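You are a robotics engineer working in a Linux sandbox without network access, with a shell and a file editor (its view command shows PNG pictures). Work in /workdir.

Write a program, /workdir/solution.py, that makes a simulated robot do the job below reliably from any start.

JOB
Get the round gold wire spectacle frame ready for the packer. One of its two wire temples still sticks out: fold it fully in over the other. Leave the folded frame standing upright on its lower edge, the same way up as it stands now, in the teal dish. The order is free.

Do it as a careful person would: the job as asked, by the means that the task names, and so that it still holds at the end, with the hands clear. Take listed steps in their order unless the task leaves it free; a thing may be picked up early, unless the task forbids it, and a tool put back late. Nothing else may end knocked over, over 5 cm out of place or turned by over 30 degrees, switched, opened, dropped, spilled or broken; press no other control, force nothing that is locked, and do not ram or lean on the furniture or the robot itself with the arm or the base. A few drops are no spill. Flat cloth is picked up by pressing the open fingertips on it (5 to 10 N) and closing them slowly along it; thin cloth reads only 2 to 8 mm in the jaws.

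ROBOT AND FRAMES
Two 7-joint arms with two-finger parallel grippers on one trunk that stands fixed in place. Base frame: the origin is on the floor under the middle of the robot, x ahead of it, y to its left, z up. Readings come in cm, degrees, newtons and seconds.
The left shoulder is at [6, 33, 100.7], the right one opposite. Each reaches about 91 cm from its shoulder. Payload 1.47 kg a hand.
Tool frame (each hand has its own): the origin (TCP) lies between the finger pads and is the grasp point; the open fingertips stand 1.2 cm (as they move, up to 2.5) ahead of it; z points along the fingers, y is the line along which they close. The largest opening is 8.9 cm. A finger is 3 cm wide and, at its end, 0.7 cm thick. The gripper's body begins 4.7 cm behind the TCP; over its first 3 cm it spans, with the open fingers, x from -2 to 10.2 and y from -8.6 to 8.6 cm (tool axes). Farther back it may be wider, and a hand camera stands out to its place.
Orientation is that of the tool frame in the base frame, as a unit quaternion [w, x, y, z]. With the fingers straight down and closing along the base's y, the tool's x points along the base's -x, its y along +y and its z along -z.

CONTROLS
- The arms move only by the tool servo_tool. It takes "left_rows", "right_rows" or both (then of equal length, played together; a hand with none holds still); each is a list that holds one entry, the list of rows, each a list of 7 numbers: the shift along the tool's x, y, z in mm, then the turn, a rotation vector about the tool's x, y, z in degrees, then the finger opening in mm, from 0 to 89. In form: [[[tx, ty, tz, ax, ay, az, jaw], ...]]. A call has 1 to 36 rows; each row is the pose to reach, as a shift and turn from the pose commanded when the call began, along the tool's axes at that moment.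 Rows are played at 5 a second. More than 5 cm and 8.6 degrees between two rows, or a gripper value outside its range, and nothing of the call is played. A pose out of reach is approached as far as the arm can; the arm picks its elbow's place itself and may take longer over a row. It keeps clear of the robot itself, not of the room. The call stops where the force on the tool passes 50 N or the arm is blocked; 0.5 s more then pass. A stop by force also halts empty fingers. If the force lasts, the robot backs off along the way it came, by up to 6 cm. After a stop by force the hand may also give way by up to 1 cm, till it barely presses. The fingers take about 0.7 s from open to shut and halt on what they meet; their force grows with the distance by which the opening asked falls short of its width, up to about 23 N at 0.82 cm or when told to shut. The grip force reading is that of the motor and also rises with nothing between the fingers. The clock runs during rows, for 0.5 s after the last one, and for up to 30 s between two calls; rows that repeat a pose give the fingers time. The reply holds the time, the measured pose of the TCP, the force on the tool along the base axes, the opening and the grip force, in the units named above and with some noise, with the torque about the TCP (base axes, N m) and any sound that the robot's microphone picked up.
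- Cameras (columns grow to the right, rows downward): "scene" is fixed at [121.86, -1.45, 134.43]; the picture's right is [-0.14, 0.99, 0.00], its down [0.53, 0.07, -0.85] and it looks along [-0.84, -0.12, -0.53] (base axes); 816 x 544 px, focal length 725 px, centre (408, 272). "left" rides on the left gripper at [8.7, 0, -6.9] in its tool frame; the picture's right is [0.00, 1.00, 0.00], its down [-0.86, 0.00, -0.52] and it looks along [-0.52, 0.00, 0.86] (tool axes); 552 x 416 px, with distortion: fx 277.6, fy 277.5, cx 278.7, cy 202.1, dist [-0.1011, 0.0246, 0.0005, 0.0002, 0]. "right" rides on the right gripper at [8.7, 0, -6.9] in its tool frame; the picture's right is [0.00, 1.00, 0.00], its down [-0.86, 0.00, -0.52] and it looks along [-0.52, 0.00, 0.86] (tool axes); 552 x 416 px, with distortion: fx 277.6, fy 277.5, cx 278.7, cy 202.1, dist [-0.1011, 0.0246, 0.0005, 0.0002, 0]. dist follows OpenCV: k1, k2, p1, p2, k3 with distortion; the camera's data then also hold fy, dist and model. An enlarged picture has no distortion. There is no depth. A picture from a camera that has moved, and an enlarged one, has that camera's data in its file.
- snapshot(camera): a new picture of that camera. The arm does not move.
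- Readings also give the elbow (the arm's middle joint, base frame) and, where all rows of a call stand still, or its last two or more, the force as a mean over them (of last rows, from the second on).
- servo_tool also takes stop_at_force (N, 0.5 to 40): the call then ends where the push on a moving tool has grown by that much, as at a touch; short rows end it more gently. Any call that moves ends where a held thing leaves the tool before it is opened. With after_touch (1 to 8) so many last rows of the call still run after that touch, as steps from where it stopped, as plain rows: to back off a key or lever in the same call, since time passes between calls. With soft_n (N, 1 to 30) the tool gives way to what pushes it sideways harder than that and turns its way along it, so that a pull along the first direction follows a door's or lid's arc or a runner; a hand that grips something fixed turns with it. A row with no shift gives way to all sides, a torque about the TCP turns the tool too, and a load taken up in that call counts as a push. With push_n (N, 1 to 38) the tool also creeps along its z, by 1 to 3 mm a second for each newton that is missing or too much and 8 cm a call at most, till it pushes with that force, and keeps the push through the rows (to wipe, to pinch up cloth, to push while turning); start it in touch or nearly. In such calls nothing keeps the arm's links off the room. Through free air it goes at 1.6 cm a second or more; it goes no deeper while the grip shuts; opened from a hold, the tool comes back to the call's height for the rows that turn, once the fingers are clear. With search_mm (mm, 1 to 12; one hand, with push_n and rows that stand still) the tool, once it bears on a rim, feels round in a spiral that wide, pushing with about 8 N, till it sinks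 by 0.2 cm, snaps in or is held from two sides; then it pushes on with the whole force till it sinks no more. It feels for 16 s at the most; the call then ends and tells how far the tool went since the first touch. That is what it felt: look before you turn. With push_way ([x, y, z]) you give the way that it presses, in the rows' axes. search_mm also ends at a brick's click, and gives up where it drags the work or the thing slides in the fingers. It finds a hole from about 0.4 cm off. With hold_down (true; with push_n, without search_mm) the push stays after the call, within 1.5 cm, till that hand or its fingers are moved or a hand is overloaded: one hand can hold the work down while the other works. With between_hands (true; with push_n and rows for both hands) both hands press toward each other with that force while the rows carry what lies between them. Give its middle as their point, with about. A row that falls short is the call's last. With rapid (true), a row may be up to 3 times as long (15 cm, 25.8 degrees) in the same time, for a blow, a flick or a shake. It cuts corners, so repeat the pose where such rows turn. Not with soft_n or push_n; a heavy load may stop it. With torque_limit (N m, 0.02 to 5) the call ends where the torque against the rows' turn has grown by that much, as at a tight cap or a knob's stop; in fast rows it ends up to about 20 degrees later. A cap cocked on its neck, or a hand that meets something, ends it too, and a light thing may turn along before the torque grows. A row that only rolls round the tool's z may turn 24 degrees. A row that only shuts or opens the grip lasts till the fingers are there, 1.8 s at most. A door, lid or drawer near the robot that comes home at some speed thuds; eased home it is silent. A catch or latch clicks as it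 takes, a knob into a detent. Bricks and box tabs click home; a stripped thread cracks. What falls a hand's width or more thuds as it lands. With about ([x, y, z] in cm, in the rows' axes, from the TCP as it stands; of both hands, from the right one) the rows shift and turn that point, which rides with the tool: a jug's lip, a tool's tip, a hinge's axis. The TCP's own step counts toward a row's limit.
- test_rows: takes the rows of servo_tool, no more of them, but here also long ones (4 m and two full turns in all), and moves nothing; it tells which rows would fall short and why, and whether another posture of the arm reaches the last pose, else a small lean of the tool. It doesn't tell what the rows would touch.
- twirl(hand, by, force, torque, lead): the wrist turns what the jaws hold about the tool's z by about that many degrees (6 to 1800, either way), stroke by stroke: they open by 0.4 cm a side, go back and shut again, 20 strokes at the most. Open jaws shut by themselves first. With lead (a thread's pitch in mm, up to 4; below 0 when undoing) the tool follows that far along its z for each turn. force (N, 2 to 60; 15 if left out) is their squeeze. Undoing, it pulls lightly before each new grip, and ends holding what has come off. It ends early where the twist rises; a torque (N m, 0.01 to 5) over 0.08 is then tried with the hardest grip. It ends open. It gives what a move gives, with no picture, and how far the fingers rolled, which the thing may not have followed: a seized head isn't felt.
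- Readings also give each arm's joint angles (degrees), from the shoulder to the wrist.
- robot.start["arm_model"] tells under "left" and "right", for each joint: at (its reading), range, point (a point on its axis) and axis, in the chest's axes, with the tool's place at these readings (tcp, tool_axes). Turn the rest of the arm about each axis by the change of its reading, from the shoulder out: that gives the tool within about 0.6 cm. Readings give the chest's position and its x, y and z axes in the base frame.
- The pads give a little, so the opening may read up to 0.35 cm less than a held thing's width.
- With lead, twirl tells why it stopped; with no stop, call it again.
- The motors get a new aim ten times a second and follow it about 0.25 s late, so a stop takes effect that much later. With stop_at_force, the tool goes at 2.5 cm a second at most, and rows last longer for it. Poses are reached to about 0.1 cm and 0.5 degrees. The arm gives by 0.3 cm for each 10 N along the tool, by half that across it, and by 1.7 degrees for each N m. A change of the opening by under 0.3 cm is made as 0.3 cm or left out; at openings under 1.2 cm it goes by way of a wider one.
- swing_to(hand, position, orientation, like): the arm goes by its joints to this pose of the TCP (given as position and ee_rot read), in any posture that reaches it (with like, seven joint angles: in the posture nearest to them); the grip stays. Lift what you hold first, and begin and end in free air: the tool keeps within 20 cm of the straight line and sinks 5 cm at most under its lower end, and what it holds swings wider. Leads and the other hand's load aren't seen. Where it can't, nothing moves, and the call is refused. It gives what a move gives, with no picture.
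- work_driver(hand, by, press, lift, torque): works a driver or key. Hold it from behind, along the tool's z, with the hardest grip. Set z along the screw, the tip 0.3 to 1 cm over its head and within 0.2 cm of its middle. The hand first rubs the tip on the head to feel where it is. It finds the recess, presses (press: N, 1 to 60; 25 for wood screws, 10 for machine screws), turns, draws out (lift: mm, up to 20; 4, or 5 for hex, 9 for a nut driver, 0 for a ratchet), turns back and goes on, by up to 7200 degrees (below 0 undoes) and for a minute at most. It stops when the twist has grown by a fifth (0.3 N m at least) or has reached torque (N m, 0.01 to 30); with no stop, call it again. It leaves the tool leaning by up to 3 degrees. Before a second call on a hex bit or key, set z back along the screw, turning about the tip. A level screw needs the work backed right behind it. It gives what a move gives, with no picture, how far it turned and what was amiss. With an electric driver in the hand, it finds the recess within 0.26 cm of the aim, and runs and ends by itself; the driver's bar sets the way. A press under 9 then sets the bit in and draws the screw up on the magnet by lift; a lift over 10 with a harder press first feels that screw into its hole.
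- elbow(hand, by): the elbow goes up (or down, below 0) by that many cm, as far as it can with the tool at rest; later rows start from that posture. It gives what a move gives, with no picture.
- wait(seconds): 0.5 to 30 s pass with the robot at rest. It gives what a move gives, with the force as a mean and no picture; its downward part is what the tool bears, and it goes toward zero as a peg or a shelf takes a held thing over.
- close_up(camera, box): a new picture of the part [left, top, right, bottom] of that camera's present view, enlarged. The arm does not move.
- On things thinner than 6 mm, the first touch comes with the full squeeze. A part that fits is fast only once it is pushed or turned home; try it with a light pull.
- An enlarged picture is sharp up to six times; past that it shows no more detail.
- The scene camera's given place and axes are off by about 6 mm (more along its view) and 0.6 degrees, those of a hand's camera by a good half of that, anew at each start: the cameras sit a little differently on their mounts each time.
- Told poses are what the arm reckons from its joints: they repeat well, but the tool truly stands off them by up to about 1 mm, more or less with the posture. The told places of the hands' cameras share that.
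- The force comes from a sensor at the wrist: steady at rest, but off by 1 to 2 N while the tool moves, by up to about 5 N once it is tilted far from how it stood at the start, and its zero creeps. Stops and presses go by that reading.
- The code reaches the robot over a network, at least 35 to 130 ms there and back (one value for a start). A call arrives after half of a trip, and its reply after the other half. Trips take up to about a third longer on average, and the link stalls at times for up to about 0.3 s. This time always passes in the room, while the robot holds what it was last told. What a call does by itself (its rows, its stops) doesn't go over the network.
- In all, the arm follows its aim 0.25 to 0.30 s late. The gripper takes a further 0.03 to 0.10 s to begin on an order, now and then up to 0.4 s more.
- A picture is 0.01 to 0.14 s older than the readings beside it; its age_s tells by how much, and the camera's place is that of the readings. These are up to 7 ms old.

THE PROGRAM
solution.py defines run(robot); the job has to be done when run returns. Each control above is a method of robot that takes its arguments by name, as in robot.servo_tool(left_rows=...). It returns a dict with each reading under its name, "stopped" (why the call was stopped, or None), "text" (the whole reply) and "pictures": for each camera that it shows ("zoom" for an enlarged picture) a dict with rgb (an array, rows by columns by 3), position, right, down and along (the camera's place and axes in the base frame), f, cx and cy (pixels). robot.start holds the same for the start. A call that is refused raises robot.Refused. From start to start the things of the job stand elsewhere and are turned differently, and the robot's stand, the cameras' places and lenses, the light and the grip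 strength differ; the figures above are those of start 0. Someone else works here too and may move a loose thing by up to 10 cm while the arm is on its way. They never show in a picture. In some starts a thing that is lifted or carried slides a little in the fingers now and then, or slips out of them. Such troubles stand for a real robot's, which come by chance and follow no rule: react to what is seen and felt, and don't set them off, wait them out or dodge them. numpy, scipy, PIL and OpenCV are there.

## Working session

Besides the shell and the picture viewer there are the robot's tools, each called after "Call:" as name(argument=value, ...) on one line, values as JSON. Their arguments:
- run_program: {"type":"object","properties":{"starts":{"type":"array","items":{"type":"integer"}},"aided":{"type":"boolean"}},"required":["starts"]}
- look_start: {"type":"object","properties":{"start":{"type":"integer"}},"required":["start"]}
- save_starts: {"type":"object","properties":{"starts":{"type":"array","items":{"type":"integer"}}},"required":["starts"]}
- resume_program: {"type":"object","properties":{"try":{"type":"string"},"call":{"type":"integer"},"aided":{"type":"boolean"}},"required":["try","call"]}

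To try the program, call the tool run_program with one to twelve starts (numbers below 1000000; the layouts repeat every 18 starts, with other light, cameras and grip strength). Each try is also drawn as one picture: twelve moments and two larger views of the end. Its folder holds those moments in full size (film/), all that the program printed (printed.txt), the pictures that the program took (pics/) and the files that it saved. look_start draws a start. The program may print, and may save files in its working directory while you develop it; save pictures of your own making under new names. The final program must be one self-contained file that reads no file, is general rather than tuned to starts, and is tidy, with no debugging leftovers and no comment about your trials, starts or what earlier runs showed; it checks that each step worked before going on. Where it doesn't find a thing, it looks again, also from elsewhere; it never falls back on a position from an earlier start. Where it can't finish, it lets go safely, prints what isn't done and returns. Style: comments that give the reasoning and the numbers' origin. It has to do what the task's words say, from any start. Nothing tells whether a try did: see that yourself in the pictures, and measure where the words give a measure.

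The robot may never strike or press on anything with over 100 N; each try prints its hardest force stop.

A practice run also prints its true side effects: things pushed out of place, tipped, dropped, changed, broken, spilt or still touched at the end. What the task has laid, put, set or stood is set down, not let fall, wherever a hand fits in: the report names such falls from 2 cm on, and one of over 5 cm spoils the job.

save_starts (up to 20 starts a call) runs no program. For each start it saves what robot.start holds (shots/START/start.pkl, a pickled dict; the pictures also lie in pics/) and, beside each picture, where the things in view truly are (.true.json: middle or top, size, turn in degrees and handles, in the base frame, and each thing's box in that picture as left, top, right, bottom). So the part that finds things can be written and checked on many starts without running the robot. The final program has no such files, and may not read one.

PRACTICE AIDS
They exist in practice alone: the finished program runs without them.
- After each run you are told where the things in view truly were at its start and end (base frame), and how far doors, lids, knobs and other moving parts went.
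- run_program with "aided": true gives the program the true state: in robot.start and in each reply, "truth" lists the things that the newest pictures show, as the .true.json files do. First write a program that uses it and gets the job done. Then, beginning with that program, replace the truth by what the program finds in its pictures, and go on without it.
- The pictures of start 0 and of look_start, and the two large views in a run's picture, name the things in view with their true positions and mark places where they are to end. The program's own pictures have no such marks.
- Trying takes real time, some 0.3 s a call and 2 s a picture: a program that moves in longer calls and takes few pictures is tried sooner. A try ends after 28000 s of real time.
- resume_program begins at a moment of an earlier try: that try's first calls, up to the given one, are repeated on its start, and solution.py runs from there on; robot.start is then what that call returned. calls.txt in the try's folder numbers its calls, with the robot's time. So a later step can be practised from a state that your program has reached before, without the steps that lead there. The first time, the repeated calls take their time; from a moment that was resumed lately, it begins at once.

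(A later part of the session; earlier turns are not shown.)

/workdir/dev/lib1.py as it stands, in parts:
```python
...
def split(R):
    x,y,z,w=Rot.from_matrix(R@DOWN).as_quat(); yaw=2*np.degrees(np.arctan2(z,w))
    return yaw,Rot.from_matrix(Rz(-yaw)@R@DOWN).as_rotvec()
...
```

Call:
run_program(starts=[60003,60958,61913,62868,63823,64778,65733,66688,67643])

```text
start 60003: the program ran to its end; ended at 156 s after 111 calls; force stops 0; side effects: none; picture: runs/032_start60003/film.png
truly, at the start (base frame, cm): left temple middle [81.3, -44.9, 82.4], turned to 90.0 degrees (shut 8.0, open 90.0); round spectacle frame middle [81.3, -33.8, 82.2], turned -144.0 degrees; washed dish middle [73.0, 12.0, 81.1], turned 0.0 degrees; glasses case lid middle [71.0, -40.0, 84.8], turned to -0.0 degrees (shut 0.0, open 100.0); glasses case middle [71.0, -40.0, 81.4], turned -90.0 degrees; right temple middle [80.2, -35.3, 82.4], turned to 0.0 degrees (shut 0.0, open 90.0)
truly, at the end (base frame, cm): left temple middle [73.6, 14.3, 82.8], turned to 8.0 degrees (shut 8.0, open 90.0); round spectacle frame middle [73.1, 12.1, 82.6], turned -60.0 degrees; washed dish middle [73.0, 12.0, 81.1], turned 0.0 degrees; glasses case lid middle [71.0, -40.0, 84.8], turned to -0.0 degrees (shut 0.0, open 100.0); glasses case middle [71.0, -40.0, 81.4], turned -90.0 degrees; right temple middle [74.3, 10.7, 82.8], turned to 0.0 degrees (shut 0.0, open 90.0); parts scale tare button middle [83.3, 20.5, 84.5], slid to -0.0 (shut 0.0, open 0.4); parts scale power switch middle [83.1, 40.0, 83.5], turned to -0.0 degrees (shut 0.0, open 20.0)
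truly, parts that move: left temple turns from 8 (shut) to 90 (open) degrees: 90 at the start, 8 to 90 on the way, 8 at the end; glasses case lid turns from 0 (shut) to 100 (open) degrees: -0 at the start, -0 to -0 on the way, -0 at the end; right temple turns from 0 (shut) to 90 (open) degrees: 0 at the start, 0 to 0 on the way, 0 at the end; parts scale tare button slides from 0 (shut) to 4 (open) mm: -0 at the start, -0 to -0 on the way, -0 at the end; parts scale power switch turns from 0 (shut) to 20 (open) degrees: -0 at the start, -0 to -0 on the way, -0 at the end; label printer power switch turns from 0 (shut) to 20 (open) degrees: -0 at the start, -0 to -0 on the way, -0 at the end; bar code reader power switch turns from 0 (shut) to 20 (open) degrees: -0 at the start, -0 to -0 on the way, -0 at the end; label printer lid turns from 0 (shut) to 98 (open) degrees: -0 at the start, -0 to -0 on the way, -0 at the end
Done: the folded frame stands upright in the dish.

start 60958: the program ran to its end; ended at 157 s after 110 calls; force stops 0; side effects: none; picture: runs/032_start60958/film.png
truly, at the start (base frame, cm): left temple middle [79.8, -48.2, 82.4], turned to 90.0 degrees (shut 8.0, open 90.0); round spectacle frame middle [75.7, -38.0, 82.2], turned -121.0 degrees; washed dish middle [68.0, 7.0, 81.1], turned 0.0 degrees; glasses case lid middle [66.0, -45.0, 84.8], turned to -0.0 degrees (shut 0.0, open 100.0); glasses case middle [66.0, -45.0, 81.4], turned -90.0 degrees; right temple middle [75.2, -39.7, 82.4], turned to 0.0 degrees (shut 0.0, open 90.0); parts scale tare button middle [78.3, 15.5, 84.5], slid to -0.0 (shut 0.0, open 0.4)
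truly, at the end (base frame, cm): left temple middle [68.2, 8.3, 82.8], turned to 8.0 degrees (shut 8.0, open 90.0); round spectacle frame middle [66.9, 6.3, 82.6], turned -79.0 degrees; washed dish middle [68.0, 7.0, 81.1], turned 0.0 degrees; glasses case lid middle [66.0, -45.0, 84.8], turned to -0.0 degrees (shut 0.0, open 100.0); glasses case middle [66.0, -45.0, 81.4], turned -90.0 degrees; parts scale power switch middle [78.2, 35.0, 83.5], turned to -0.0 degrees (shut 0.0, open 20.0); parts scale tare button middle [78.3, 15.5, 84.5], slid to -0.0 (shut 0.0, open 0.4); right temple middle [67.7, 4.7, 82.8], turned to 0.0 degrees (shut 0.0, open 90.0)
truly, parts that move: left temple turns from 8 (shut) to 90 (open) degrees: 90 at the start, 8 to 90 on the way, 8 at the end; glasses case lid turns from 0 (shut) to 100 (open) degrees: -0 at the start, -0 to -0 on the way, -0 at the end; right temple turns from 0 (shut) to 90 (open) degrees: 0 at the start, 0 to 0 on the way, 0 at the end; parts scale tare button slides from 0 (shut) to 4 (open) mm: -0 at the start, -0 to -0 on the way, -0 at the end; parts scale power switch turns from 0 (shut) to 20 (open) degrees: -0 at the start, -0 to -0 on the way, -0 at the end; label printer power switch turns from 0 (shut) to 20 (open) degrees: -0 at the start, -0 to -0 on the way, -0 at the end; bar code reader power switch turns from 0 (shut) to 20 (open) degrees: -0 at the start, -0 to -0 on the way, -0 at the end; packing bench left drawer slides from 0 (shut) to 340 (open) mm: 0 at the start, 0 to 0 on the way, 0 at the end
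Done: the folded frame stands upright in the dish.

start 61913: the program ran to its end; ended at 171 s after 122 calls; force stops 0; side effects: none; picture: runs/032_start61913/film.png
truly, at the start (base frame, cm): left temple middle [62.8, -16.8, 82.4], turned to 90.0 degrees (shut 8.0, open 90.0); round spectacle frame middle [70.1, -8.4, 82.2], turned 176.0 degrees; washed dish middle [58.0, 7.0, 81.1], turned 0.0 degrees; glasses case lid middle [56.0, -45.0, 84.8], turned to -0.0 degrees (shut 0.0, open 100.0); parts scale tare button middle [68.3, 15.5, 84.5], slid to -0.0 (shut 0.0, open 0.4); glasses case middle [56.0, -45.0, 81.4], turned -90.0 degrees; right temple middle [68.2, -8.7, 82.4], turned to 0.0 degrees (shut 0.0, open 90.0); white inner box middle [54.0, 10.8, 64.8], turned -90.0 degrees
truly, at the end (base frame, cm): left temple middle [59.3, 8.5, 82.8], turned to 8.0 degrees (shut 8.0, open 90.0); round spectacle frame middle [57.8, 6.6, 82.6], turned -84.0 degrees; washed dish middle [58.0, 7.0, 81.1], turned 0.0 degrees; glasses case lid middle [56.0, -45.0, 84.8], turned to -0.0 degrees (shut 0.0, open 100.0); glasses case middle [56.0, -45.0, 81.4], turned -90.0 degrees; parts scale power switch middle [68.2, 35.0, 83.5], turned to -0.0 degrees (shut 0.0, open 20.0); parts scale tare button middle [68.3, 15.5, 84.5], slid to -0.0 (shut 0.0, open 0.4); right temple middle [58.5, 4.9, 82.8], turned to 0.0 degrees (shut 0.0, open 90.0); parts scale pan middle [87.0, 25.0, 88.8], slid to -0.0 (shut -0.1, open 1.2); label printer power switch middle [80.2, -62.2, 84.1], turned to -0.0 degrees (shut 0.0, open 20.0)
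truly, parts that move: left temple turns from 8 (shut) to 90 (open) degrees: 90 at the start, 8 to 90 on the way, 8 at the end; glasses case lid turns from 0 (shut) to 100 (open) degrees: -0 at the start, -0 to -0 on the way, -0 at the end; parts scale tare button slides from 0 (shut) to 4 (open) mm: -0 at the start, -0 to -0 on the way, -0 at the end; right temple turns from 0 (shut) to 90 (open) degrees: 0 at the start, 0 to 0 on the way, 0 at the end; parts scale power switch turns from 0 (shut) to 20 (open) degrees: -0 at the start, -0 to -0 on the way, -0 at the end; parts scale pan slides from -1 (shut) to 12 (open) mm: -0 at the start, -0 to -0 on the way, -0 at the end; label printer power switch turns from 0 (shut) to 20 (open) degrees: -0 at the start, -0 to -0 on the way, -0 at the end; bar code reader power switch turns from 0 (shut) to 20 (open) degrees: -0 at the start, -0 to -0 on the way, -0 at the end
Done: the folded frame stands upright in the dish.

start 62868: the program ran to its end; ended at 160 s after 114 calls; force stops 0; side effects: none; picture: runs/032_start62868/film.png
truly, at the start (base frame, cm): left temple middle [78.9, -7.1, 82.4], turned to 90.0 degrees (shut 8.0, open 90.0); round spectacle frame middle [83.1, -17.3, 82.2], turned 59.0 degrees; washed dish middle [68.0, 7.0, 81.1], turned 0.0 degrees; glasses case lid middle [66.0, -45.0, 84.8], turned to -0.0 degrees (shut 0.0, open 100.0); glasses case middle [66.0, -45.0, 81.4], turned -90.0 degrees; right temple middle [83.6, -15.5, 82.4], turned to 0.0 degrees (shut 0.0, open 90.0)
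truly, at the end (base frame, cm): left temple middle [67.7, 8.6, 82.8], turned to 8.0 degrees (shut 8.0, open 90.0); round spectacle frame middle [66.8, 6.4, 82.6], turned -70.0 degrees; washed dish middle [68.0, 7.0, 81.1], turned 0.0 degrees; glasses case lid middle [66.0, -45.0, 84.8], turned to -0.0 degrees (shut 0.0, open 100.0); glasses case middle [66.0, -45.0, 81.4], turned -90.0 degrees; parts scale power switch middle [78.2, 35.0, 83.5], turned to -0.0 degrees (shut 0.0, open 20.0); parts scale tare button middle [78.3, 15.5, 84.5], slid to -0.0 (shut 0.0, open 0.4); right temple middle [67.8, 4.9, 82.8], turned to 0.0 degrees (shut 0.0, open 90.0)
truly, parts that move: left temple turns from 8 (shut) to 90 (open) degrees: 90 at the start, 8 to 90 on the way, 8 at the end; glasses case lid turns from 0 (shut) to 100 (open) degrees: -0 at the start, -0 to -0 on the way, -0 at the end; right temple turns from 0 (shut) to 90 (open) degrees: 0 at the start, 0 to 0 on the way, 0 at the end; parts scale power switch turns from 0 (shut) to 20 (open) degrees: -0 at the start, -0 to -0 on the way, -0 at the end; parts scale tare button slides from 0 (shut) to 4 (open) mm: -0 at the start, -0 to -0 on the way, -0 at the end; bar code reader power switch turns from 0 (shut) to 20 (open) degrees: -0 at the start, -0 to -0 on the way, -0 at the end; label printer power switch turns from 0 (shut) to 20 (open) degrees: -0 at the start, -0 to -0 on the way, -0 at the end; packing bench left drawer slides from 0 (shut) to 340 (open) mm: 0 at the start, 0 to 0 on the way, 0 at the end
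Done: the folded frame stands upright in the dish.

start 63823: the program ran to its end; ended at 102 s after 76 calls; force stops 0; side effects: none; picture: runs/032_start63823/film.png
truly, at the start (base frame, cm): left temple middle [62.5, 1.6, 82.4], turned to 90.0 degrees (shut 8.0, open 90.0); round spectacle frame middle [71.3, -5.0, 82.2], turned 90.0 degrees; washed dish middle [68.0, 22.0, 81.1], turned 0.0 degrees; glasses case lid middle [66.0, -30.0, 84.8], turned to -0.0 degrees (shut 0.0, open 100.0); glasses case middle [66.0, -30.0, 81.4], turned -90.0 degrees; right temple middle [70.8, -3.2, 82.4], turned to 0.0 degrees (shut 0.0, open 90.0); parts scale tare button middle [78.3, 30.5, 84.5], slid to -0.0 (shut 0.0, open 0.4)
truly, at the end (base frame, cm): left temple middle [65.6, 22.9, 82.8], turned to 8.0 degrees (shut 8.0, open 90.0); round spectacle frame middle [67.9, 23.5, 82.6], turned 60.0 degrees; washed dish middle [68.0, 22.0, 81.1], turned 0.0 degrees; right temple middle [68.4, 25.3, 82.8], turned to 0.0 degrees (shut 0.0, open 90.0); glasses case lid middle [66.0, -30.0, 84.8], turned to -0.0 degrees (shut 0.0, open 100.0); glasses case middle [66.0, -30.0, 81.4], turned -90.0 degrees; parts scale tare button middle [78.3, 30.5, 84.5], slid to -0.0 (shut 0.0, open 0.4); parts scale power switch middle [78.2, 50.0, 83.5], turned to -0.0 degrees (shut 0.0, open 20.0)
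truly, parts that move: left temple turns from 8 (shut) to 90 (open) degrees: 90 at the start, 8 to 90 on the way, 8 at the end; glasses case lid turns from 0 (shut) to 100 (open) degrees: -0 at the start, -0 to -0 on the way, -0 at the end; right temple turns from 0 (shut) to 90 (open) degrees: 0 at the start, 0 to 0 on the way, 0 at the end; parts scale tare button slides from 0 (shut) to 4 (open) mm: -0 at the start, -0 to -0 on the way, -0 at the end; parts scale power switch turns from 0 (shut) to 20 (open) degrees: -0 at the start, -0 to -0 on the way, -0 at the end; label printer power switch turns from 0 (shut) to 20 (open) degrees: -0 at the start, -0 to -0 on the way, -0 at the end; bar code reader power switch turns from 0 (shut) to 20 (open) degrees: -0 at the start, -0 to -0 on the way, -0 at the end; packing bench left drawer slides from 0 (shut) to 340 (open) mm: 0 at the start, 0 to 0 on the way, 0 at the end
Done: the folded frame stands upright in the dish.

start 64778: the program ran to its end; ended at 123 s after 92 calls; force stops 0; side effects: none; picture: runs/032_start64778/film.png
truly, at the start (base frame, cm): left temple middle [49.4, -2.8, 82.2], turned to 90.0 degrees (shut 8.0, open 90.0); round spectacle frame middle [57.6, -10.2, 82.2], turned 84.0 degrees; washed dish middle [58.0, 12.0, 81.1], turned 0.0 degrees; right temple middle [57.3, -8.4, 82.4], turned to 0.0 degrees (shut 0.0, open 90.0); parts scale tare button middle [68.3, 20.5, 84.5], slid to -0.0 (shut 0.0, open 0.4); glasses case lid middle [56.0, -40.0, 84.8], turned to -0.0 degrees (shut 0.0, open 100.0); glasses case middle [56.0, -40.0, 81.4], turned -90.0 degrees; white inner box middle [54.0, 15.8, 64.8], turned -90.0 degrees; parts scale power switch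 middle [68.2, 40.0, 83.5], turned to -0.0 degrees (shut 0.0, open 20.0); packing bench left drawer middle [62.0, 25.0, 64.8], slid to 0.0 (shut 0.0, open 34.0)
truly, at the end (base frame, cm): left temple middle [56.7, 9.5, 82.8], turned to 8.0 degrees (shut 8.0, open 90.0); round spectacle frame middle [58.0, 11.5, 82.6], turned 100.0 degrees; washed dish middle [58.0, 12.0, 81.1], turned 0.0 degrees; glasses case lid middle [56.0, -40.0, 84.8], turned to -0.0 degrees (shut 0.0, open 100.0); glasses case middle [56.0, -40.0, 81.4], turned -90.0 degrees; parts scale tare button middle [68.3, 20.5, 84.5], slid to -0.0 (shut 0.0, open 0.4); parts scale power switch middle [68.2, 40.0, 83.5], turned to -0.0 degrees (shut 0.0, open 20.0); right temple middle [57.2, 13.1, 82.8], turned to 0.0 degrees (shut 0.0, open 90.0); label printer power switch middle [80.2, -57.2, 84.1], turned to -0.0 degrees (shut 0.0, open 20.0); parts scale pan middle [87.0, 30.0, 88.8], slid to -0.0 (shut -0.1, open 1.2)
truly, parts that move: left temple turns from 8 (shut) to 90 (open) degrees: 90 at the start, 8 to 90 on the way, 8 at the end; right temple turns from 0 (shut) to 90 (open) degrees: 0 at the start, 0 to 0 on the way, 0 at the end; parts scale tare button slides from 0 (shut) to 4 (open) mm: -0 at the start, -0 to -0 on the way, -0 at the end; glasses case lid turns from 0 (shut) to 100 (open) degrees: -0 at the start, -0 to -0 on the way, -0 at the end; parts scale power switch turns from 0 (shut) to 20 (open) degrees: -0 at the start, -0 to -0 on the way, -0 at the end; packing bench left drawer slides from 0 (shut) to 340 (open) mm: 0 at the start, 0 to 0 on the way, 0 at the end; parts scale pan slides from -1 (shut) to 12 (open) mm: -0 at the start, -0 to -0 on the way, -0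 at the end; label printer power switch turns from 0 (shut) to 20 (open) degrees: -0 at the start, -0 to -0 on the way, -0 at the end
Done: the folded frame stands upright in the dish.

start 65733: the program ran to its end; ended at 155 s after 118 calls; force stops 0; side effects: none; picture: runs/032_start65733/film.png
truly, at the start (base frame, cm): left temple middle [65.8, -35.2, 82.4], turned to 90.0 degrees (shut 8.0, open 90.0); round spectacle frame middle [74.9, -29.0, 82.2], turned 161.0 degrees; washed dish middle [68.0, 2.0, 81.1], turned 0.0 degrees; parts scale tare button middle [78.3, 10.5, 84.5], slid to -0.0 (shut 0.0, open 0.4); white inner box middle [64.0, 5.8, 64.8], turned -90.0 degrees; glasses case lid middle [66.0, -50.0, 84.8], turned to -0.0 degrees (shut 0.0, open 100.0)
truly, at the end (base frame, cm): left temple middle [68.0, 3.8, 82.8], turned to 8.0 degrees (shut 8.0, open 90.0); round spectacle frame middle [67.1, 1.6, 82.6], turned -69.0 degrees; washed dish middle [68.0, 2.0, 81.1], turned 0.0 degrees; glasses case lid middle [66.0, -50.0, 84.8], turned to -0.0 degrees (shut 0.0, open 100.0); glasses case middle [66.0, -50.0, 81.4], turned -90.0 degrees; parts scale power switch middle [78.2, 30.0, 83.5], turned to -0.0 degrees (shut 0.0, open 20.0); parts scale tare button middle [78.3, 10.5, 84.5], slid to -0.0 (shut 0.0, open 0.4); right temple middle [68.2, 0.1, 82.8], turned to 0.0 degrees (shut 0.0, open 90.0)
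truly, parts that move: left temple turns from 8 (shut) to 90 (open) degrees: 90 at the start, 8 to 90 on the way, 8 at the end; parts scale tare button slides from 0 (shut) to 4 (open) mm: -0 at the start, -0 to -0 on the way, -0 at the end; glasses case lid turns from 0 (shut) to 100 (open) degrees: -0 at the start, -0 to -0 on the way, -0 at the end; parts scale power switch turns from 0 (shut) to 20 (open) degrees: -0 at the start, -0 to -0 on the way, -0 at the end; right temple turns from 0 (shut) to 90 (open) degrees: 0 at the start, 0 to 0 on the way, 0 at the end; bar code reader power switch turns from 0 (shut) to 20 (open) degrees: -0 at the start, -0 to -0 on the way, -0 at the end; label printer power switch turns from 0 (shut) to 20 (open) degrees: -0 at the start, -0 to -0 on the way, -0 at the end; packing bench left drawer slides from 0 (shut) to 340 (open) mm: 0 at the start, 0 to 0 on the way, 0 at the end
Done: the folded frame stands upright in the dish.

start 66688: the program ran to its end; ended at 165 s after 128 calls; force stops 0; side effects: none; picture: runs/032_start66688/film.png
truly, at the start (base frame, cm): left temple middle [69.5, -10.6, 82.4], turned to 90.0 degrees (shut 8.0, open 90.0); round spectacle frame middle [76.2, -1.8, 82.2], turned 179.0 degrees; washed dish middle [73.0, 22.0, 81.1], turned 0.0 degrees; right temple middle [74.4, -2.2, 82.4], turned to 0.0 degrees (shut 0.0, open 90.0)
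truly, at the end (base frame, cm): left temple middle [73.5, 24.0, 82.8], turned to 8.0 degrees (shut 8.0, open 90.0); round spectacle frame middle [72.2, 22.0, 82.6], turned -79.0 degrees; washed dish middle [73.0, 22.0, 81.1], turned 0.0 degrees; glasses case lid middle [71.0, -30.0, 84.8], turned to -0.0 degrees (shut 0.0, open 100.0); right temple middle [73.0, 20.4, 82.8], turned to 0.0 degrees (shut 0.0, open 90.0); glasses case middle [71.0, -30.0, 81.4], turned -90.0 degrees; parts scale tare button middle [83.3, 30.5, 84.5], slid to -0.0 (shut 0.0, open 0.4)
truly, parts that move: left temple turns from 8 (shut) to 90 (open) degrees: 90 at the start, 8 to 90 on the way, 8 at the end; right temple turns from 0 (shut) to 90 (open) degrees: 0 at the start, 0 to 2.2 on the way, 0 at the end; parts scale tare button slides from 0 (shut) to 4 (open) mm: -0 at the start, -0 to -0 on the way, -0 at the end; glasses case lid turns from 0 (shut) to 100 (open) degrees: -0 at the start, -0 to -0 on the way, -0 at the end; packing bench left drawer slides from 0 (shut) to 340 (open) mm: 0 at the start, 0 to 0 on the way, 0 at the end; bar code reader power switch turns from 0 (shut) to 20 (open) degrees: -0 at the start, -0 to -0 on the way, -0 at the end; parts scale power switch turns from 0 (shut) to 20 (open) degrees: -0 at the start, -0 to -0 on the way, -0 at the end; parts scale pan slides from -1 (shut) to 12 (open) mm: -0 at the start, -0 to -0 on the way, -0 at the end
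Setback: the frame is not in view
Done: the folded frame stands upright in the dish.

start 67643: the program ran to its end; ended at 198 s after 151 calls; force stops 0; side effects: none; picture: runs/032_start67643/film.png
truly, at the start (base frame, cm): left temple middle [52.0, -19.6, 72.0], turned to 90.0 degrees (shut 8.0, open 90.0); round spectacle frame middle [58.6, -22.1, 80.5], turned 142.0 degrees; washed dish middle [68.0, 7.0, 81.1], turned 0.0 degrees; right temple middle [57.0, -21.2, 80.1], turned to -0.0 degrees (shut 0.0, open 90.0); glasses case lid middle [66.0, -45.0, 84.8], turned to -0.0 degrees (shut 0.0, open 100.0); glasses case middle [66.0, -45.0, 81.4], turned -90.0 degrees
truly, at the end (base frame, cm): left temple middle [68.1, 8.4, 82.8], turned to 8.0 degrees (shut 8.0, open 90.0); round spectacle frame middle [66.8, 6.4, 82.6], turned -77.0 degrees; washed dish middle [68.0, 7.0, 81.1], turned 0.0 degrees; glasses case lid middle [66.0, -45.0, 84.8], turned to -0.0 degrees (shut 0.0, open 100.0); glasses case middle [66.0, -45.0, 81.4], turned -90.0 degrees; parts scale power switch middle [78.2, 35.0, 83.5], turned to -0.0 degrees (shut 0.0, open 20.0); parts scale tare button middle [78.3, 15.5, 84.5], slid to -0.0 (shut 0.0, open 0.4); right temple middle [67.7, 4.7, 82.8], turned to 0.0 degrees (shut 0.0, open 90.0)
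truly, parts that move: left temple turns from 8 (shut) to 90 (open) degrees: 90 at the start, 8 to 90 on the way, 8 at the end; right temple turns from 0 (shut) to 90 (open) degrees: -0 at the start, -0 to 0.6 on the way, 0 at the end; glasses case lid turns from 0 (shut) to 100 (open) degrees: -0 at the start, -0 to -0 on the way, -0 at the end; parts scale power switch turns from 0 (shut) to 20 (open) degrees: -0 at the start, -0 to -0 on the way, -0 at the end; parts scale tare button slides from 0 (shut) to 4 (open) mm: -0 at the start, -0 to -0 on the way, -0 at the end; bar code reader power switch turns from 0 (shut) to 20 (open) degrees: -0 at the start, -0 to -0 on the way, -0 at the end; packing bench left drawer slides from 0 (shut) to 340 (open) mm: 0 at the start, 0 to 0 on the way, 0 at the end; parts scale pan slides from -1 (shut) to 12 (open) mm: -0 at the start, -0 to -0 on the way, -0 at the end
Done: the folded frame stands upright in the dish.
```

Call:
run_program(starts=[40014,40969,41924,42879,43834,44789,45744,46699,47654])

```text
start 40014: the program ran to its end; ended at 150 s after 112 calls; force stops 0; side effects: none; picture: runs/033_start40014/film.png
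truly, at the start (base frame, cm): left temple middle [68.3, -27.6, 82.4], turned to 90.0 degrees (shut 8.0, open 90.0); round spectacle frame middle [64.6, -17.2, 82.2], turned -124.0 degrees; washed dish middle [68.0, 2.0, 81.1], turned 0.0 degrees; right temple middle [64.0, -18.9, 82.4], turned to 0.0 degrees (shut 0.0, open 90.0); glasses case lid middle [66.0, -50.0, 84.8], turned to -0.0 degrees (shut 0.0, open 100.0)
truly, at the end (base frame, cm): left temple middle [68.1, 4.9, 82.8], turned to 8.0 degrees (shut 8.0, open 90.0); round spectacle frame middle [67.2, 2.7, 82.6], turned -70.0 degrees; washed dish middle [68.0, 2.0, 81.1], turned 0.0 degrees; glasses case lid middle [66.0, -50.0, 84.8], turned to -0.0 degrees (shut 0.0, open 100.0); glasses case middle [66.0, -50.0, 81.4], turned -90.0 degrees; parts scale power switch middle [78.2, 30.0, 83.5], turned to -0.0 degrees (shut 0.0, open 20.0); parts scale tare button middle [78.3, 10.5, 84.5], slid to -0.0 (shut 0.0, open 0.4); right temple middle [68.2, 1.2, 82.8], turned to 0.0 degrees (shut 0.0, open 90.0)
truly, parts that move: left temple turns from 8 (shut) to 90 (open) degrees: 90 at the start, 8 to 90 on the way, 8 at the end; right temple turns from 0 (shut) to 90 (open) degrees: 0 at the start, 0 to 0 on the way, 0 at the end; glasses case lid turns from 0 (shut) to 100 (open) degrees: -0 at the start, -0 to -0 on the way, -0 at the end; parts scale power switch turns from 0 (shut) to 20 (open) degrees: -0 at the start, -0 to -0 on the way, -0 at the end; parts scale tare button slides from 0 (shut) to 4 (open) mm: -0 at the start, -0 to -0 on the way, -0 at the end; packing bench left drawer slides from 0 (shut) to 340 (open) mm: 0 at the start, 0 to 0 on the way, 0 at the end; bar code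 reader power switch turns from 0 (shut) to 20 (open) degrees: -0 at the start, -0 to -0 on the way, -0 at the end; parts scale pan slides from -1 (shut) to 12 (open) mm: -0 at the start, -0 to -0 on the way, -0 at the end
Done: the folded frame stands upright in the dish.

start 40969: the program ran to its end; ended at 170 s after 132 calls; force stops 0; side effects: none; picture: runs/033_start40969/film.png
truly, at the start (base frame, cm): left temple middle [62.3, -11.6, 82.3], turned to 90.0 degrees (shut 8.0, open 90.0); round spectacle frame middle [71.8, -6.1, 82.2], turned 157.0 degrees; washed dish middle [73.0, 12.0, 81.1], turned 0.0 degrees; right temple middle [70.0, -5.8, 82.4], turned to 0.0 degrees (shut 0.0, open 90.0); parts scale tare button middle [83.3, 20.5, 84.5], slid to -0.0 (shut 0.0, open 0.4)
truly, at the end (base frame, cm): left temple middle [73.1, 14.0, 82.8], turned to 8.3 degrees (shut 8.0, open 90.0); round spectacle frame middle [71.7, 12.1, 82.6], turned -80.0 degrees; washed dish middle [73.0, 12.0, 81.1], turned 0.0 degrees; glasses case lid middle [71.0, -40.0, 84.8], turned to -0.0 degrees (shut 0.0, open 100.0); glasses case middle [71.0, -40.0, 81.4], turned -90.0 degrees; right temple middle [72.5, 10.4, 82.8], turned to 0.0 degrees (shut 0.0, open 90.0); parts scale tare button middle [83.3, 20.5, 84.5], slid to -0.0 (shut 0.0, open 0.4); parts scale power switch middle [83.1, 40.0, 83.5], turned to -0.0 degrees (shut 0.0, open 20.0)
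truly, parts that move: left temple turns from 8 (shut) to 90 (open) degrees: 90 at the start, 8 to 90 on the way, 8.3 at the end; right temple turns from 0 (shut) to 90 (open) degrees: 0 at the start, 0 to 0 on the way, 0 at the end; parts scale tare button slides from 0 (shut) to 4 (open) mm: -0 at the start, -0 to -0 on the way, -0 at the end; parts scale power switch turns from 0 (shut) to 20 (open) degrees: -0 at the start, -0 to -0 on the way, -0 at the end; glasses case lid turns from 0 (shut) to 100 (open) degrees: -0 at the start, -0 to -0 on the way, -0 at the end; packing bench left drawer slides from 0 (shut) to 340 (open) mm: 0 at the start, 0 to 0 on the way, 0 at the end; bar code reader power switch turns from 0 (shut) to 20 (open) degrees: -0 at the start, -0 to -0 on the way, -0 at the end; parts scale pan slides from -1 (shut) to 12 (open) mm: -0 at the start, -0 to -0 on the way, -0 at the end
Done: the folded frame stands upright in the dish.

start 41924: the program ran to its end; ended at 152 s after 115 calls; force stops 0; side effects: none; picture: runs/033_start41924/film.png
truly, at the start (base frame, cm): left temple middle [65.5, -27.2, 82.4], turned to 90.0 degrees (shut 8.0, open 90.0); round spectacle frame middle [73.9, -20.1, 82.2], turned 167.0 degrees; washed dish middle [68.0, 12.0, 81.1], turned 0.0 degrees
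truly, at the end (base frame, cm): left temple middle [68.6, 14.3, 82.8], turned to 8.0 degrees (shut 8.0, open 90.0); round spectacle frame middle [67.6, 12.1, 82.6], turned -70.0 degrees; washed dish middle [68.0, 12.0, 81.1], turned 0.0 degrees; glasses case lid middle [66.0, -40.0, 84.8], turned to -0.0 degrees (shut 0.0, open 100.0); glasses case middle [66.0, -40.0, 81.4], turned -90.0 degrees; right temple middle [68.7, 10.6, 82.8], turned to 0.0 degrees (shut 0.0, open 90.0); parts scale tare button middle [78.3, 20.5, 84.5], slid to -0.0 (shut 0.0, open 0.4); parts scale power switch middle [78.2, 40.0, 83.5], turned to -0.0 degrees (shut 0.0, open 20.0)
truly, parts that move: left temple turns from 8 (shut) to 90 (open) degrees: 90 at the start, 8 to 90 on the way, 8 at the end; parts scale tare button slides from 0 (shut) to 4 (open) mm: -0 at the start, -0 to -0 on the way, -0 at the end; glasses case lid turns from 0 (shut) to 100 (open) degrees: -0 at the start, -0 to -0 on the way, -0 at the end; right temple turns from 0 (shut) to 90 (open) degrees: 0 at the start, 0 to 0 on the way, 0 at the end; parts scale power switch turns from 0 (shut) to 20 (open) degrees: -0 at the start, -0 to -0 on the way, -0 at the end; bar code reader power switch turns from 0 (shut) to 20 (open) degrees: -0 at the start, -0 to -0 on the way, -0 at the end; label printer power switch turns from 0 (shut) to 20 (open) degrees: -0 at the start, -0 to -0 on the way, -0 at the end; packing bench left drawer slides from 0 (shut) to 340 (open) mm: 0 at the start, 0 to 0 on the way, 0 at the end
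Done: the folded frame stands upright in the dish.

start 42879: the program ran to its end; ended at 111 s after 87 calls; force stops 0; side effects: none; picture: runs/033_start42879/film.png
truly, at the start (base frame, cm): left temple middle [64.6, -1.8, 82.4], turned to 90.0 degrees (shut 8.0, open 90.0); round spectacle frame middle [72.0, -9.9, 82.2], turned 79.0 degrees; washed dish middle [63.0, 17.0, 81.1], turned 0.0 degrees; parts scale tare button middle [73.3, 25.5, 84.5], slid to -0.0 (shut 0.0, open 0.4); glasses case lid middle [61.0, -35.0, 84.8], turned to -0.0 degrees (shut 0.0, open 100.0); right temple middle [71.9, -8.1, 82.4], turned to 0.0 degrees (shut 0.0, open 90.0); white inner box middle [59.0, 20.8, 64.8], turned -90.0 degrees; glasses case middle [61.0, -35.0, 81.4], turned -90.0 degrees
truly, at the end (base frame, cm): left temple middle [61.3, 16.0, 82.8], turned to 8.0 degrees (shut 8.0, open 90.0); round spectacle frame middle [62.9, 17.7, 82.6], turned 90.0 degrees; washed dish middle [63.0, 17.0, 81.1], turned 0.0 degrees; glasses case lid middle [61.0, -35.0, 84.8], turned to -0.0 degrees (shut 0.0, open 100.0); right temple middle [62.5, 19.5, 82.8], turned to 0.0 degrees (shut 0.0, open 90.0); glasses case middle [61.0, -35.0, 81.4], turned -90.0 degrees; parts scale tare button middle [73.3, 25.5, 84.5], slid to -0.0 (shut 0.0, open 0.4); parts scale power switch middle [73.2, 45.0, 83.5], turned to -0.0 degrees (shut 0.0, open 20.0); label printer power switch middle [85.2, -52.2, 84.1], turned to -0.0 degrees (shut 0.0, open 20.0); parts scale pan middle [92.0, 35.0, 88.8], slid to -0.0 (shut -0.1, open 1.2)
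truly, parts that move: left temple turns from 8 (shut) to 90 (open) degrees: 90 at the start, 8 to 90 on the way, 8 at the end; parts scale tare button slides from 0 (shut) to 4 (open) mm: -0 at the start, -0 to -0 on the way, -0 at the end; glasses case lid turns from 0 (shut) to 100 (open) degrees: -0 at the start, -0 to -0 on the way, -0 at the end; right temple turns from 0 (shut) to 90 (open) degrees: 0 at the start, 0 to 0 on the way, 0 at the end; parts scale power switch turns from 0 (shut) to 20 (open) degrees: -0 at the start, -0 to -0 on the way, -0 at the end; label printer power switch turns from 0 (shut) to 20 (open) degrees: -0 at the start, -0 to -0 on the way, -0 at the end; bar code reader power switch turns from 0 (shut) to 20 (open) degrees: -0 at the start, -0 to -0 on the way, -0 at the end; packing bench left drawer slides from 0 (shut) to 340 (open) mm: 0 at the start, 0 to 0 on the way, 0 at the end
Done: the folded frame stands upright in the dish.

start 43834: the program ran to its end; ended at 190 s after 128 calls; force stops 0; side effects: none; picture: runs/033_start43834/film.png
truly, at the start (base frame, cm): left temple middle [57.9, -19.0, 82.4], turned to 90.0 degrees (shut 8.0, open 90.0); round spectacle frame middle [61.0, -29.6, 82.2], turned 53.0 degrees; washed dish middle [58.0, 2.0, 81.1], turned 0.0 degrees; glasses case lid middle [56.0, -50.0, 84.8], turned to -0.0 degrees (shut 0.0, open 100.0); right temple middle [61.7, -27.9, 82.4], turned to 0.0 degrees (shut 0.0, open 90.0); glasses case middle [56.0, -50.0, 81.4], turned -90.0 degrees; parts scale tare button middle [68.3, 10.5, 84.5], slid to -0.0 (shut 0.0, open 0.4)
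truly, at the end (base frame, cm): left temple middle [58.0, 4.1, 82.8], turned to 8.0 degrees (shut 8.0, open 90.0); round spectacle frame middle [57.2, 1.9, 82.6], turned -68.0 degrees; washed dish middle [58.0, 2.0, 81.1], turned 0.0 degrees; glasses case lid middle [56.0, -50.0, 84.8], turned to -0.0 degrees (shut 0.0, open 100.0); glasses case middle [56.0, -50.0, 81.4], turned -90.0 degrees; parts scale power switch middle [68.1, 30.0, 83.5], turned to -0.0 degrees (shut 0.0, open 20.0); parts scale tare button middle [68.3, 10.5, 84.5], slid to -0.0 (shut 0.0, open 0.4); right temple middle [58.3, 0.4, 82.8], turned to 0.0 degrees (shut 0.0, open 90.0); parts scale pan middle [87.0, 20.0, 88.8], slid to -0.0 (shut -0.1, open 1.2); label printer power switch middle [80.2, -67.2, 84.1], turned to -0.0 degrees (shut 0.0, open 20.0)
truly, parts that move: left temple turns from 8 (shut) to 90 (open) degrees: 90 at the start, 8 to 90 on the way, 8 at the end; glasses case lid turns from 0 (shut) to 100 (open) degrees: -0 at the start, -0 to -0 on the way, -0 at the end; right temple turns from 0 (shut) to 90 (open) degrees: 0 at the start, 0 to 0 on the way, 0 at the end; parts scale tare button slides from 0 (shut) to 4 (open) mm: -0 at the start, -0 to -0 on the way, -0 at the end; parts scale power switch turns from 0 (shut) to 20 (open) degrees: -0 at the start, -0 to -0 on the way, -0 at the end; parts scale pan slides from -1 (shut) to 12 (open) mm: -0 at the start, -0 to -0 on the way, -0 at the end; label printer power switch turns from 0 (shut) to 20 (open) degrees: -0 at the start, -0 to -0 on the way, -0 at the end; bar code reader power switch turns from 0 (shut) to 20 (open) degrees: -0 at the start, -0 to -0 on the way, -0 at the end
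Done: the folded frame stands upright in the dish.

start 44789: the program ran to its end; ended at 132 s after 100 calls; force stops 0; side effects: none; picture: runs/033_start44789/film.png
truly, at the start (base frame, cm): left temple middle [69.3, -8.3, 82.4], turned to 90.0 degrees (shut 8.0, open 90.0); round spectacle frame middle [59.9, -14.0, 82.2], turned -22.0 degrees; washed dish middle [53.0, 12.0, 81.1], turned 0.0 degrees; glasses case lid middle [51.0, -40.0, 84.8], turned to -0.0 degrees (shut 0.0, open 100.0); glasses case middle [51.0, -40.0, 81.4], turned -90.0 degrees; right temple middle [61.7, -14.2, 82.4], turned to 0.0 degrees (shut 0.0, open 90.0); parts scale tare button middle [63.3, 20.5, 84.5], slid to -0.0 (shut 0.0, open 0.4)
truly, at the end (base frame, cm): left temple middle [53.5, 15.5, 82.8], turned to 8.0 degrees (shut 8.0, open 90.0); round spectacle frame middle [52.5, 13.4, 82.6], turned -71.0 degrees; washed dish middle [53.0, 12.0, 81.1], turned 0.0 degrees; glasses case lid middle [51.0, -40.0, 84.8], turned to -0.0 degrees (shut 0.0, open 100.0); parts scale tare button middle [63.3, 20.5, 84.5], slid to -0.0 (shut 0.0, open 0.4); glasses case middle [51.0, -40.0, 81.4], turned -90.0 degrees; parts scale power switch middle [63.2, 40.0, 83.5], turned to -0.0 degrees (shut 0.0, open 20.0); right temple middle [53.6, 11.8, 82.8], turned to 0.0 degrees (shut 0.0, open 90.0); parts scale pan middle [82.0, 30.0, 88.8], slid to -0.0 (shut -0.1, open 1.2); label printer power switch middle [75.2, -57.2, 84.1], turned to -0.0 degrees (shut 0.0, open 20.0)
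truly, parts that move: left temple turns from 8 (shut) to 90 (open) degrees: 90 at the start, 8 to 90 on the way, 8 at the end; glasses case lid turns from 0 (shut) to 100 (open) degrees: -0 at the start, -0 to -0 on the way, -0 at the end; right temple turns from 0 (shut) to 90 (open) degrees: 0 at the start, 0 to 0 on the way, 0 at the end; parts scale tare button slides from 0 (shut) to 4 (open) mm: -0 at the start, -0 to -0 on the way, -0 at the end; parts scale power switch turns from 0 (shut) to 20 (open) degrees: -0 at the start, -0 to -0 on the way, -0 at the end; parts scale pan slides from -1 (shut) to 12 (open) mm: -0 at the start, -0 to -0 on the way, -0 at the end; label printer print button slides from 0 (shut) to 4 (open) mm: -0 at the start, -0 to -0 on the way, -0 at the end; label printer power switch turns from 0 (shut) to 20 (open) degrees: -0 at the start, -0 to -0 on the way, -0 at the end
Done: the folded frame stands upright in the dish.

start 45744: the program ran to its end; ended at 180 s after 133 calls; force stops 0; side effects: none; picture: runs/033_start45744/film.png
truly, at the start (base frame, cm): left temple middle [47.8, -12.0, 82.4], turned to 90.0 degrees (shut 8.0, open 90.0); round spectacle frame middle [56.1, -4.7, 82.2], turned 168.0 degrees; washed dish middle [53.0, 12.0, 81.1], turned 0.0 degrees; parts scale tare button middle [63.3, 20.5, 84.5], slid to -0.0 (shut 0.0, open 0.4); glasses case lid middle [51.0, -40.0, 84.8], turned to -0.0 degrees (shut 0.0, open 100.0); glasses case middle [51.0, -40.0, 81.4], turned -90.0 degrees; right temple middle [54.2, -4.8, 82.4], turned to 0.0 degrees (shut 0.0, open 90.0); parts scale power switch middle [63.2, 40.0, 83.5], turned to -0.0 degrees (shut 0.0, open 20.0);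 parts scale pan middle [82.0, 30.0, 88.8], slid to -0.0 (shut -0.1, open 1.2); packing bench left drawer middle [57.0, 25.0, 64.8], slid to 0.0 (shut 0.0, open 34.0)
truly, at the end (base frame, cm): left temple middle [53.6, 14.4, 82.8], turned to 8.0 degrees (shut 8.0, open 90.0); round spectacle frame middle [52.7, 12.2, 82.6], turned -71.0 degrees; washed dish middle [53.0, 12.0, 81.1], turned 0.0 degrees; glasses case lid middle [51.0, -40.0, 84.8], turned to -0.0 degrees (shut 0.0, open 100.0); parts scale tare button middle [63.3, 20.5, 84.5], slid to -0.0 (shut 0.0, open 0.4); parts scale power switch middle [63.2, 40.0, 83.5], turned to -0.0 degrees (shut 0.0, open 20.0); glasses case middle [51.0, -40.0, 81.4], turned -90.0 degrees; right temple middle [53.7, 10.7, 82.8], turned to 0.0 degrees (shut 0.0, open 90.0); parts scale pan middle [82.0, 30.0, 88.8], slid to -0.0 (shut -0.1, open 1.2); label printer power switch middle [75.2, -57.2, 84.1], turned to -0.0 degrees (shut 0.0, open 20.0)
truly, parts that move: left temple turns from 8 (shut) to 90 (open) degrees: 90 at the start, 8 to 90 on the way, 8 at the end; parts scale tare button slides from 0 (shut) to 4 (open) mm: -0 at the start, -0 to -0 on the way, -0 at the end; glasses case lid turns from 0 (shut) to 100 (open) degrees: -0 at the start, -0 to -0 on the way, -0 at the end; right temple turns from 0 (shut) to 90 (open) degrees: 0 at the start, 0 to 0 on the way, 0 at the end; parts scale power switch turns from 0 (shut) to 20 (open) degrees: -0 at the start, -0 to -0 on the way, -0 at the end; parts scale pan slides from -1 (shut) to 12 (open) mm: -0 at the start, -0 to -0 on the way, -0 at the end; packing bench left drawer slides from 0 (shut) to 340 (open) mm: 0 at the start, 0 to 0 on the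 way, 0 at the end; label printer power switch turns from 0 (shut) to 20 (open) degrees: -0 at the start, -0 to -0 on the way, -0 at the end
Done: the folded frame stands upright in the dish.

start 46699: the program ran to its end; ended at 176 s after 119 calls; force stops 0; side effects: none; picture: runs/033_start46699/film.png
truly, at the start (base frame, cm): left temple middle [49.5, 6.5, 78.4], turned to 89.8 degrees (shut 8.0, open 90.0); round spectacle frame middle [59.0, 2.3, 82.0], turned 107.0 degrees; washed dish middle [63.0, 22.0, 81.1], turned 0.0 degrees; glasses case lid middle [61.0, -30.0, 84.8], turned to -0.0 degrees (shut 0.0, open 100.0); right temple middle [58.1, 3.9, 82.0], turned to 0.0 degrees (shut 0.0, open 90.0); glasses case middle [61.0, -30.0, 81.4], turned -90.0 degrees; parts scale tare button middle [73.3, 30.5, 84.5], slid to -0.0 (shut 0.0, open 0.4)
truly, at the end (base frame, cm): left temple middle [64.0, 23.2, 82.8], turned to 8.1 degrees (shut 8.0, open 90.0); round spectacle frame middle [63.1, 21.0, 82.6], turned -68.0 degrees; washed dish middle [63.0, 22.0, 81.1], turned 0.0 degrees; glasses case lid middle [61.0, -30.0, 84.8], turned to -0.0 degrees (shut 0.0, open 100.0); right temple middle [64.2, 19.5, 82.8], turned to 0.0 degrees (shut 0.0, open 90.0); parts scale tare button middle [73.3, 30.5, 84.5], slid to -0.0 (shut 0.0, open 0.4); glasses case middle [61.0, -30.0, 81.4], turned -90.0 degrees; parts scale power switch middle [73.1, 50.0, 83.5], turned to -0.0 degrees (shut 0.0, open 20.0); label printer power switch middle [85.2, -47.2, 84.1], turned to -0.0 degrees (shut 0.0, open 20.0); label printer print button middle [90.2, -61.0, 94.6], slid to -0.0 (shut 0.0, open 0.4)
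truly, parts that move: left temple turns from 8 (shut) to 90 (open) degrees: 89.8 at the start, 8 to 89.9 on the way, 8.1 at the end; glasses case lid turns from 0 (shut) to 100 (open) degrees: -0 at the start, -0 to -0 on the way, -0 at the end; right temple turns from 0 (shut) to 90 (open) degrees: 0 at the start, 0 to 0 on the way, 0 at the end; parts scale tare button slides from 0 (shut) to 4 (open) mm: -0 at the start, -0 to -0 on the way, -0 at the end; label printer power switch turns from 0 (shut) to 20 (open) degrees: -0 at the start, -0 to -0 on the way, -0 at the end; label printer print button slides from 0 (shut) to 4 (open) mm: -0 at the start, -0 to -0 on the way, -0 at the end; parts scale power switch turns from 0 (shut) to 20 (open) degrees: -0 at the start, -0 to -0 on the way, -0 at the end; packing bench left drawer slides from 0 (shut) to 340 (open) mm: 0 at the start, 0 to 0 on the way, 0 at the end
Done: the folded frame stands upright in the dish.

start 47654: the program ran to its end; ended at 162 s after 119 calls; force stops 0; side effects: none; picture: runs/033_start47654/film.png
truly, at the start (base frame, cm): left temple middle [66.4, -4.7, 82.4], turned to 82.7 degrees (shut 8.0, open 90.0); round spectacle frame middle [71.8, -13.6, 82.2], turned 64.0 degrees; washed dish middle [63.2, 7.3, 81.1], turned 1.0 degrees; glasses case lid middle [61.0, -45.0, 84.8], turned to -0.0 degrees (shut 0.0, open 100.0); glasses case middle [61.0, -45.0, 81.4], turned -90.0 degrees; right temple middle [72.2, -11.8, 82.4], turned to 0.4 degrees (shut 0.0, open 90.0); parts scale tare button middle [73.3, 15.5, 84.5], slid to -0.0 (shut 0.0, open 0.4)
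truly, at the end (base frame, cm): left temple middle [62.9, 9.1, 82.8], turned to 8.0 degrees (shut 8.0, open 90.0); round spectacle frame middle [61.7, 7.2, 82.6], turned -78.0 degrees; washed dish middle [63.2, 7.3, 81.1], turned 1.0 degrees; glasses case lid middle [61.0, -45.0, 84.8], turned to -0.0 degrees (shut 0.0, open 100.0); glasses case middle [61.0, -45.0, 81.4], turned -90.0 degrees; parts scale power switch middle [73.2, 35.0, 83.5], turned to -0.0 degrees (shut 0.0, open 20.0); parts scale tare button middle [73.3, 15.5, 84.5], slid to -0.0 (shut 0.0, open 0.4); right temple middle [62.5, 5.5, 82.8], turned to 0.0 degrees (shut 0.0, open 90.0); label printer power switch middle [85.2, -62.2, 84.1], turned to -0.0 degrees (shut 0.0, open 20.0); parts scale pan middle [92.0, 25.0, 88.8], slid to -0.0 (shut -0.1, open 1.2)
truly, parts that move: left temple turns from 8 (shut) to 90 (open) degrees: 82.7 at the start, 8 to 85.1 on the way, 8 at the end; glasses case lid turns from 0 (shut) to 100 (open) degrees: -0 at the start, -0 to -0 on the way, -0 at the end; right temple turns from 0 (shut) to 90 (open) degrees: 0.4 at the start, -0 to 0.4 on the way, 0 at the end; parts scale tare button slides from 0 (shut) to 4 (open) mm: -0 at the start, -0 to -0 on the way, -0 at the end; parts scale power switch turns from 0 (shut) to 20 (open) degrees: -0 at the start, -0 to -0 on the way, -0 at the end; parts scale pan slides from -1 (shut) to 12 (open) mm: -0 at the start, -0 to -0 on the way, -0 at the end; label printer power switch turns from 0 (shut) to 20 (open) degrees: -0 at the start, -0 to -0 on the way, -0 at the end; bar code reader power switch turns from 0 (shut) to 20 (open) degrees: -0 at the start, -0 to -0 on the way, -0 at the end
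Done: the folded frame stands upright in the dish.
```

View /workdir/runs/032_start66688/film.png

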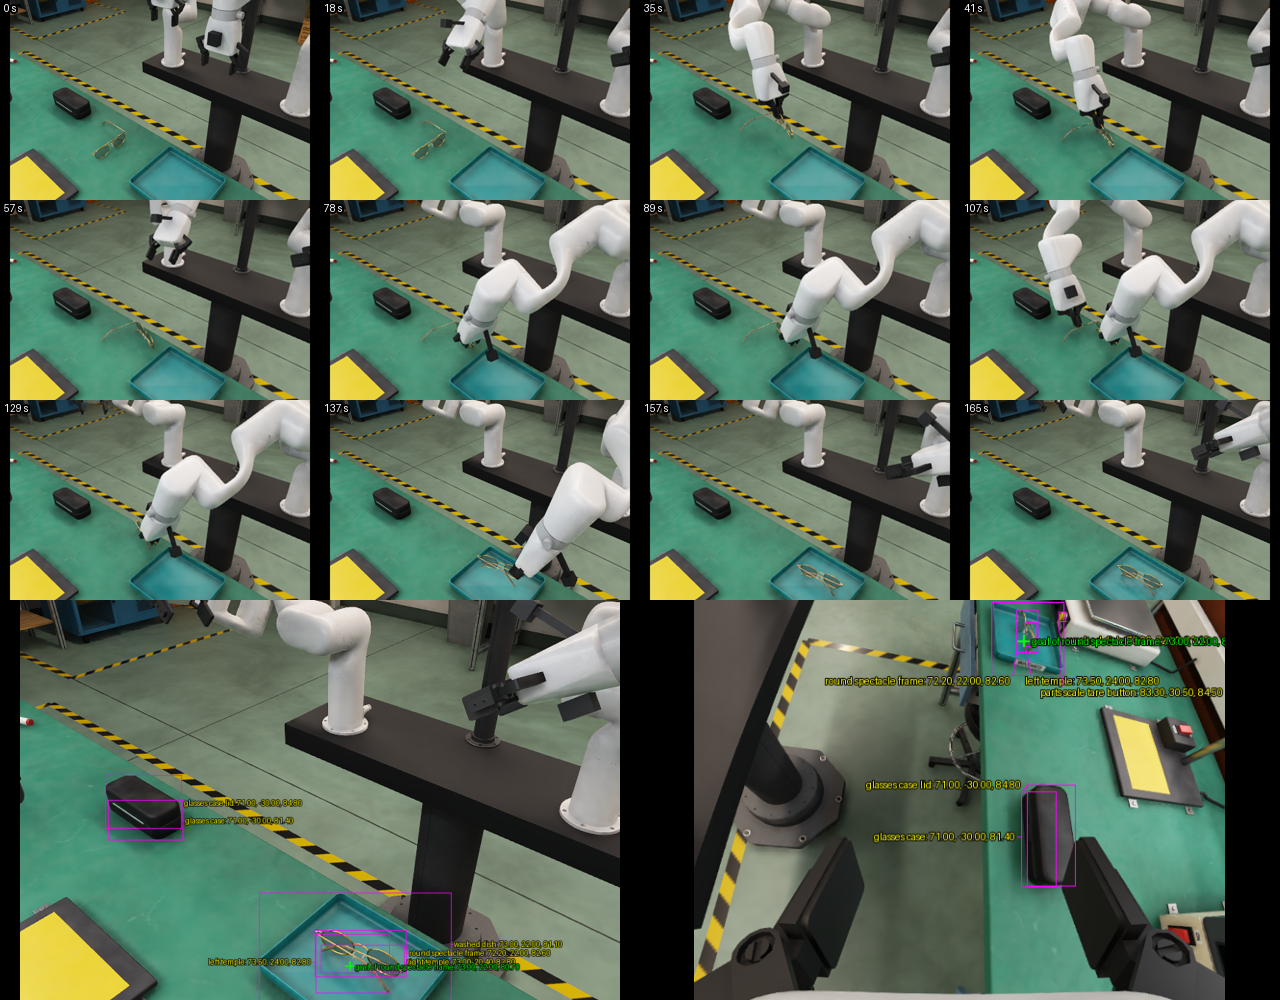

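```bash
cd /workdir; md5sum solution.py runs/03[23]_*/solution.py | cut -c1-32 | sort | uniq -c; cat runs/03[23]_*/printed.txt | sort | uniq -c; grep -nE "log\(|pickle|truth|Proxy|open\(|DROP" solution.py; tail -3 solution.py; python3 - <<'EOF'
import cv2,glob,json,numpy as np
tiles=[]
for r in sorted(glob.glob('runs/03[23]_*')):
    zs=sorted(glob.glob(r+'/pics/*_zoom.png')); last=int(sorted(glob.glob(r+'/pics/*_scene.png'))[-1].split('/')[-1][:3])
    zs=[z for z in zs if int(z.split('/')[-1][:3])>last]
    t=cv2.resize(cv2.imread(zs[0]),(260,260),interpolation=cv2.INTER_AREA)
    cv2.putText(t,r.split('start')[1],(5,18),0,0.6,(255,255,255),2); tiles.append(t)
cv2.imwrite('my/final_ends.png',np.vstack([np.hstack(tiles[i:i+6]) for i in range(0,18,6)])); print(len(tiles))
EOF
```

```text
     19 c0cf9d3ab0477a06dca6f0509caeef5b
     18 Done: the folded frame stands upright in the dish.
      1 Setback: the frame is not in view

def run(robot):
    Job(robot).run()
18
```

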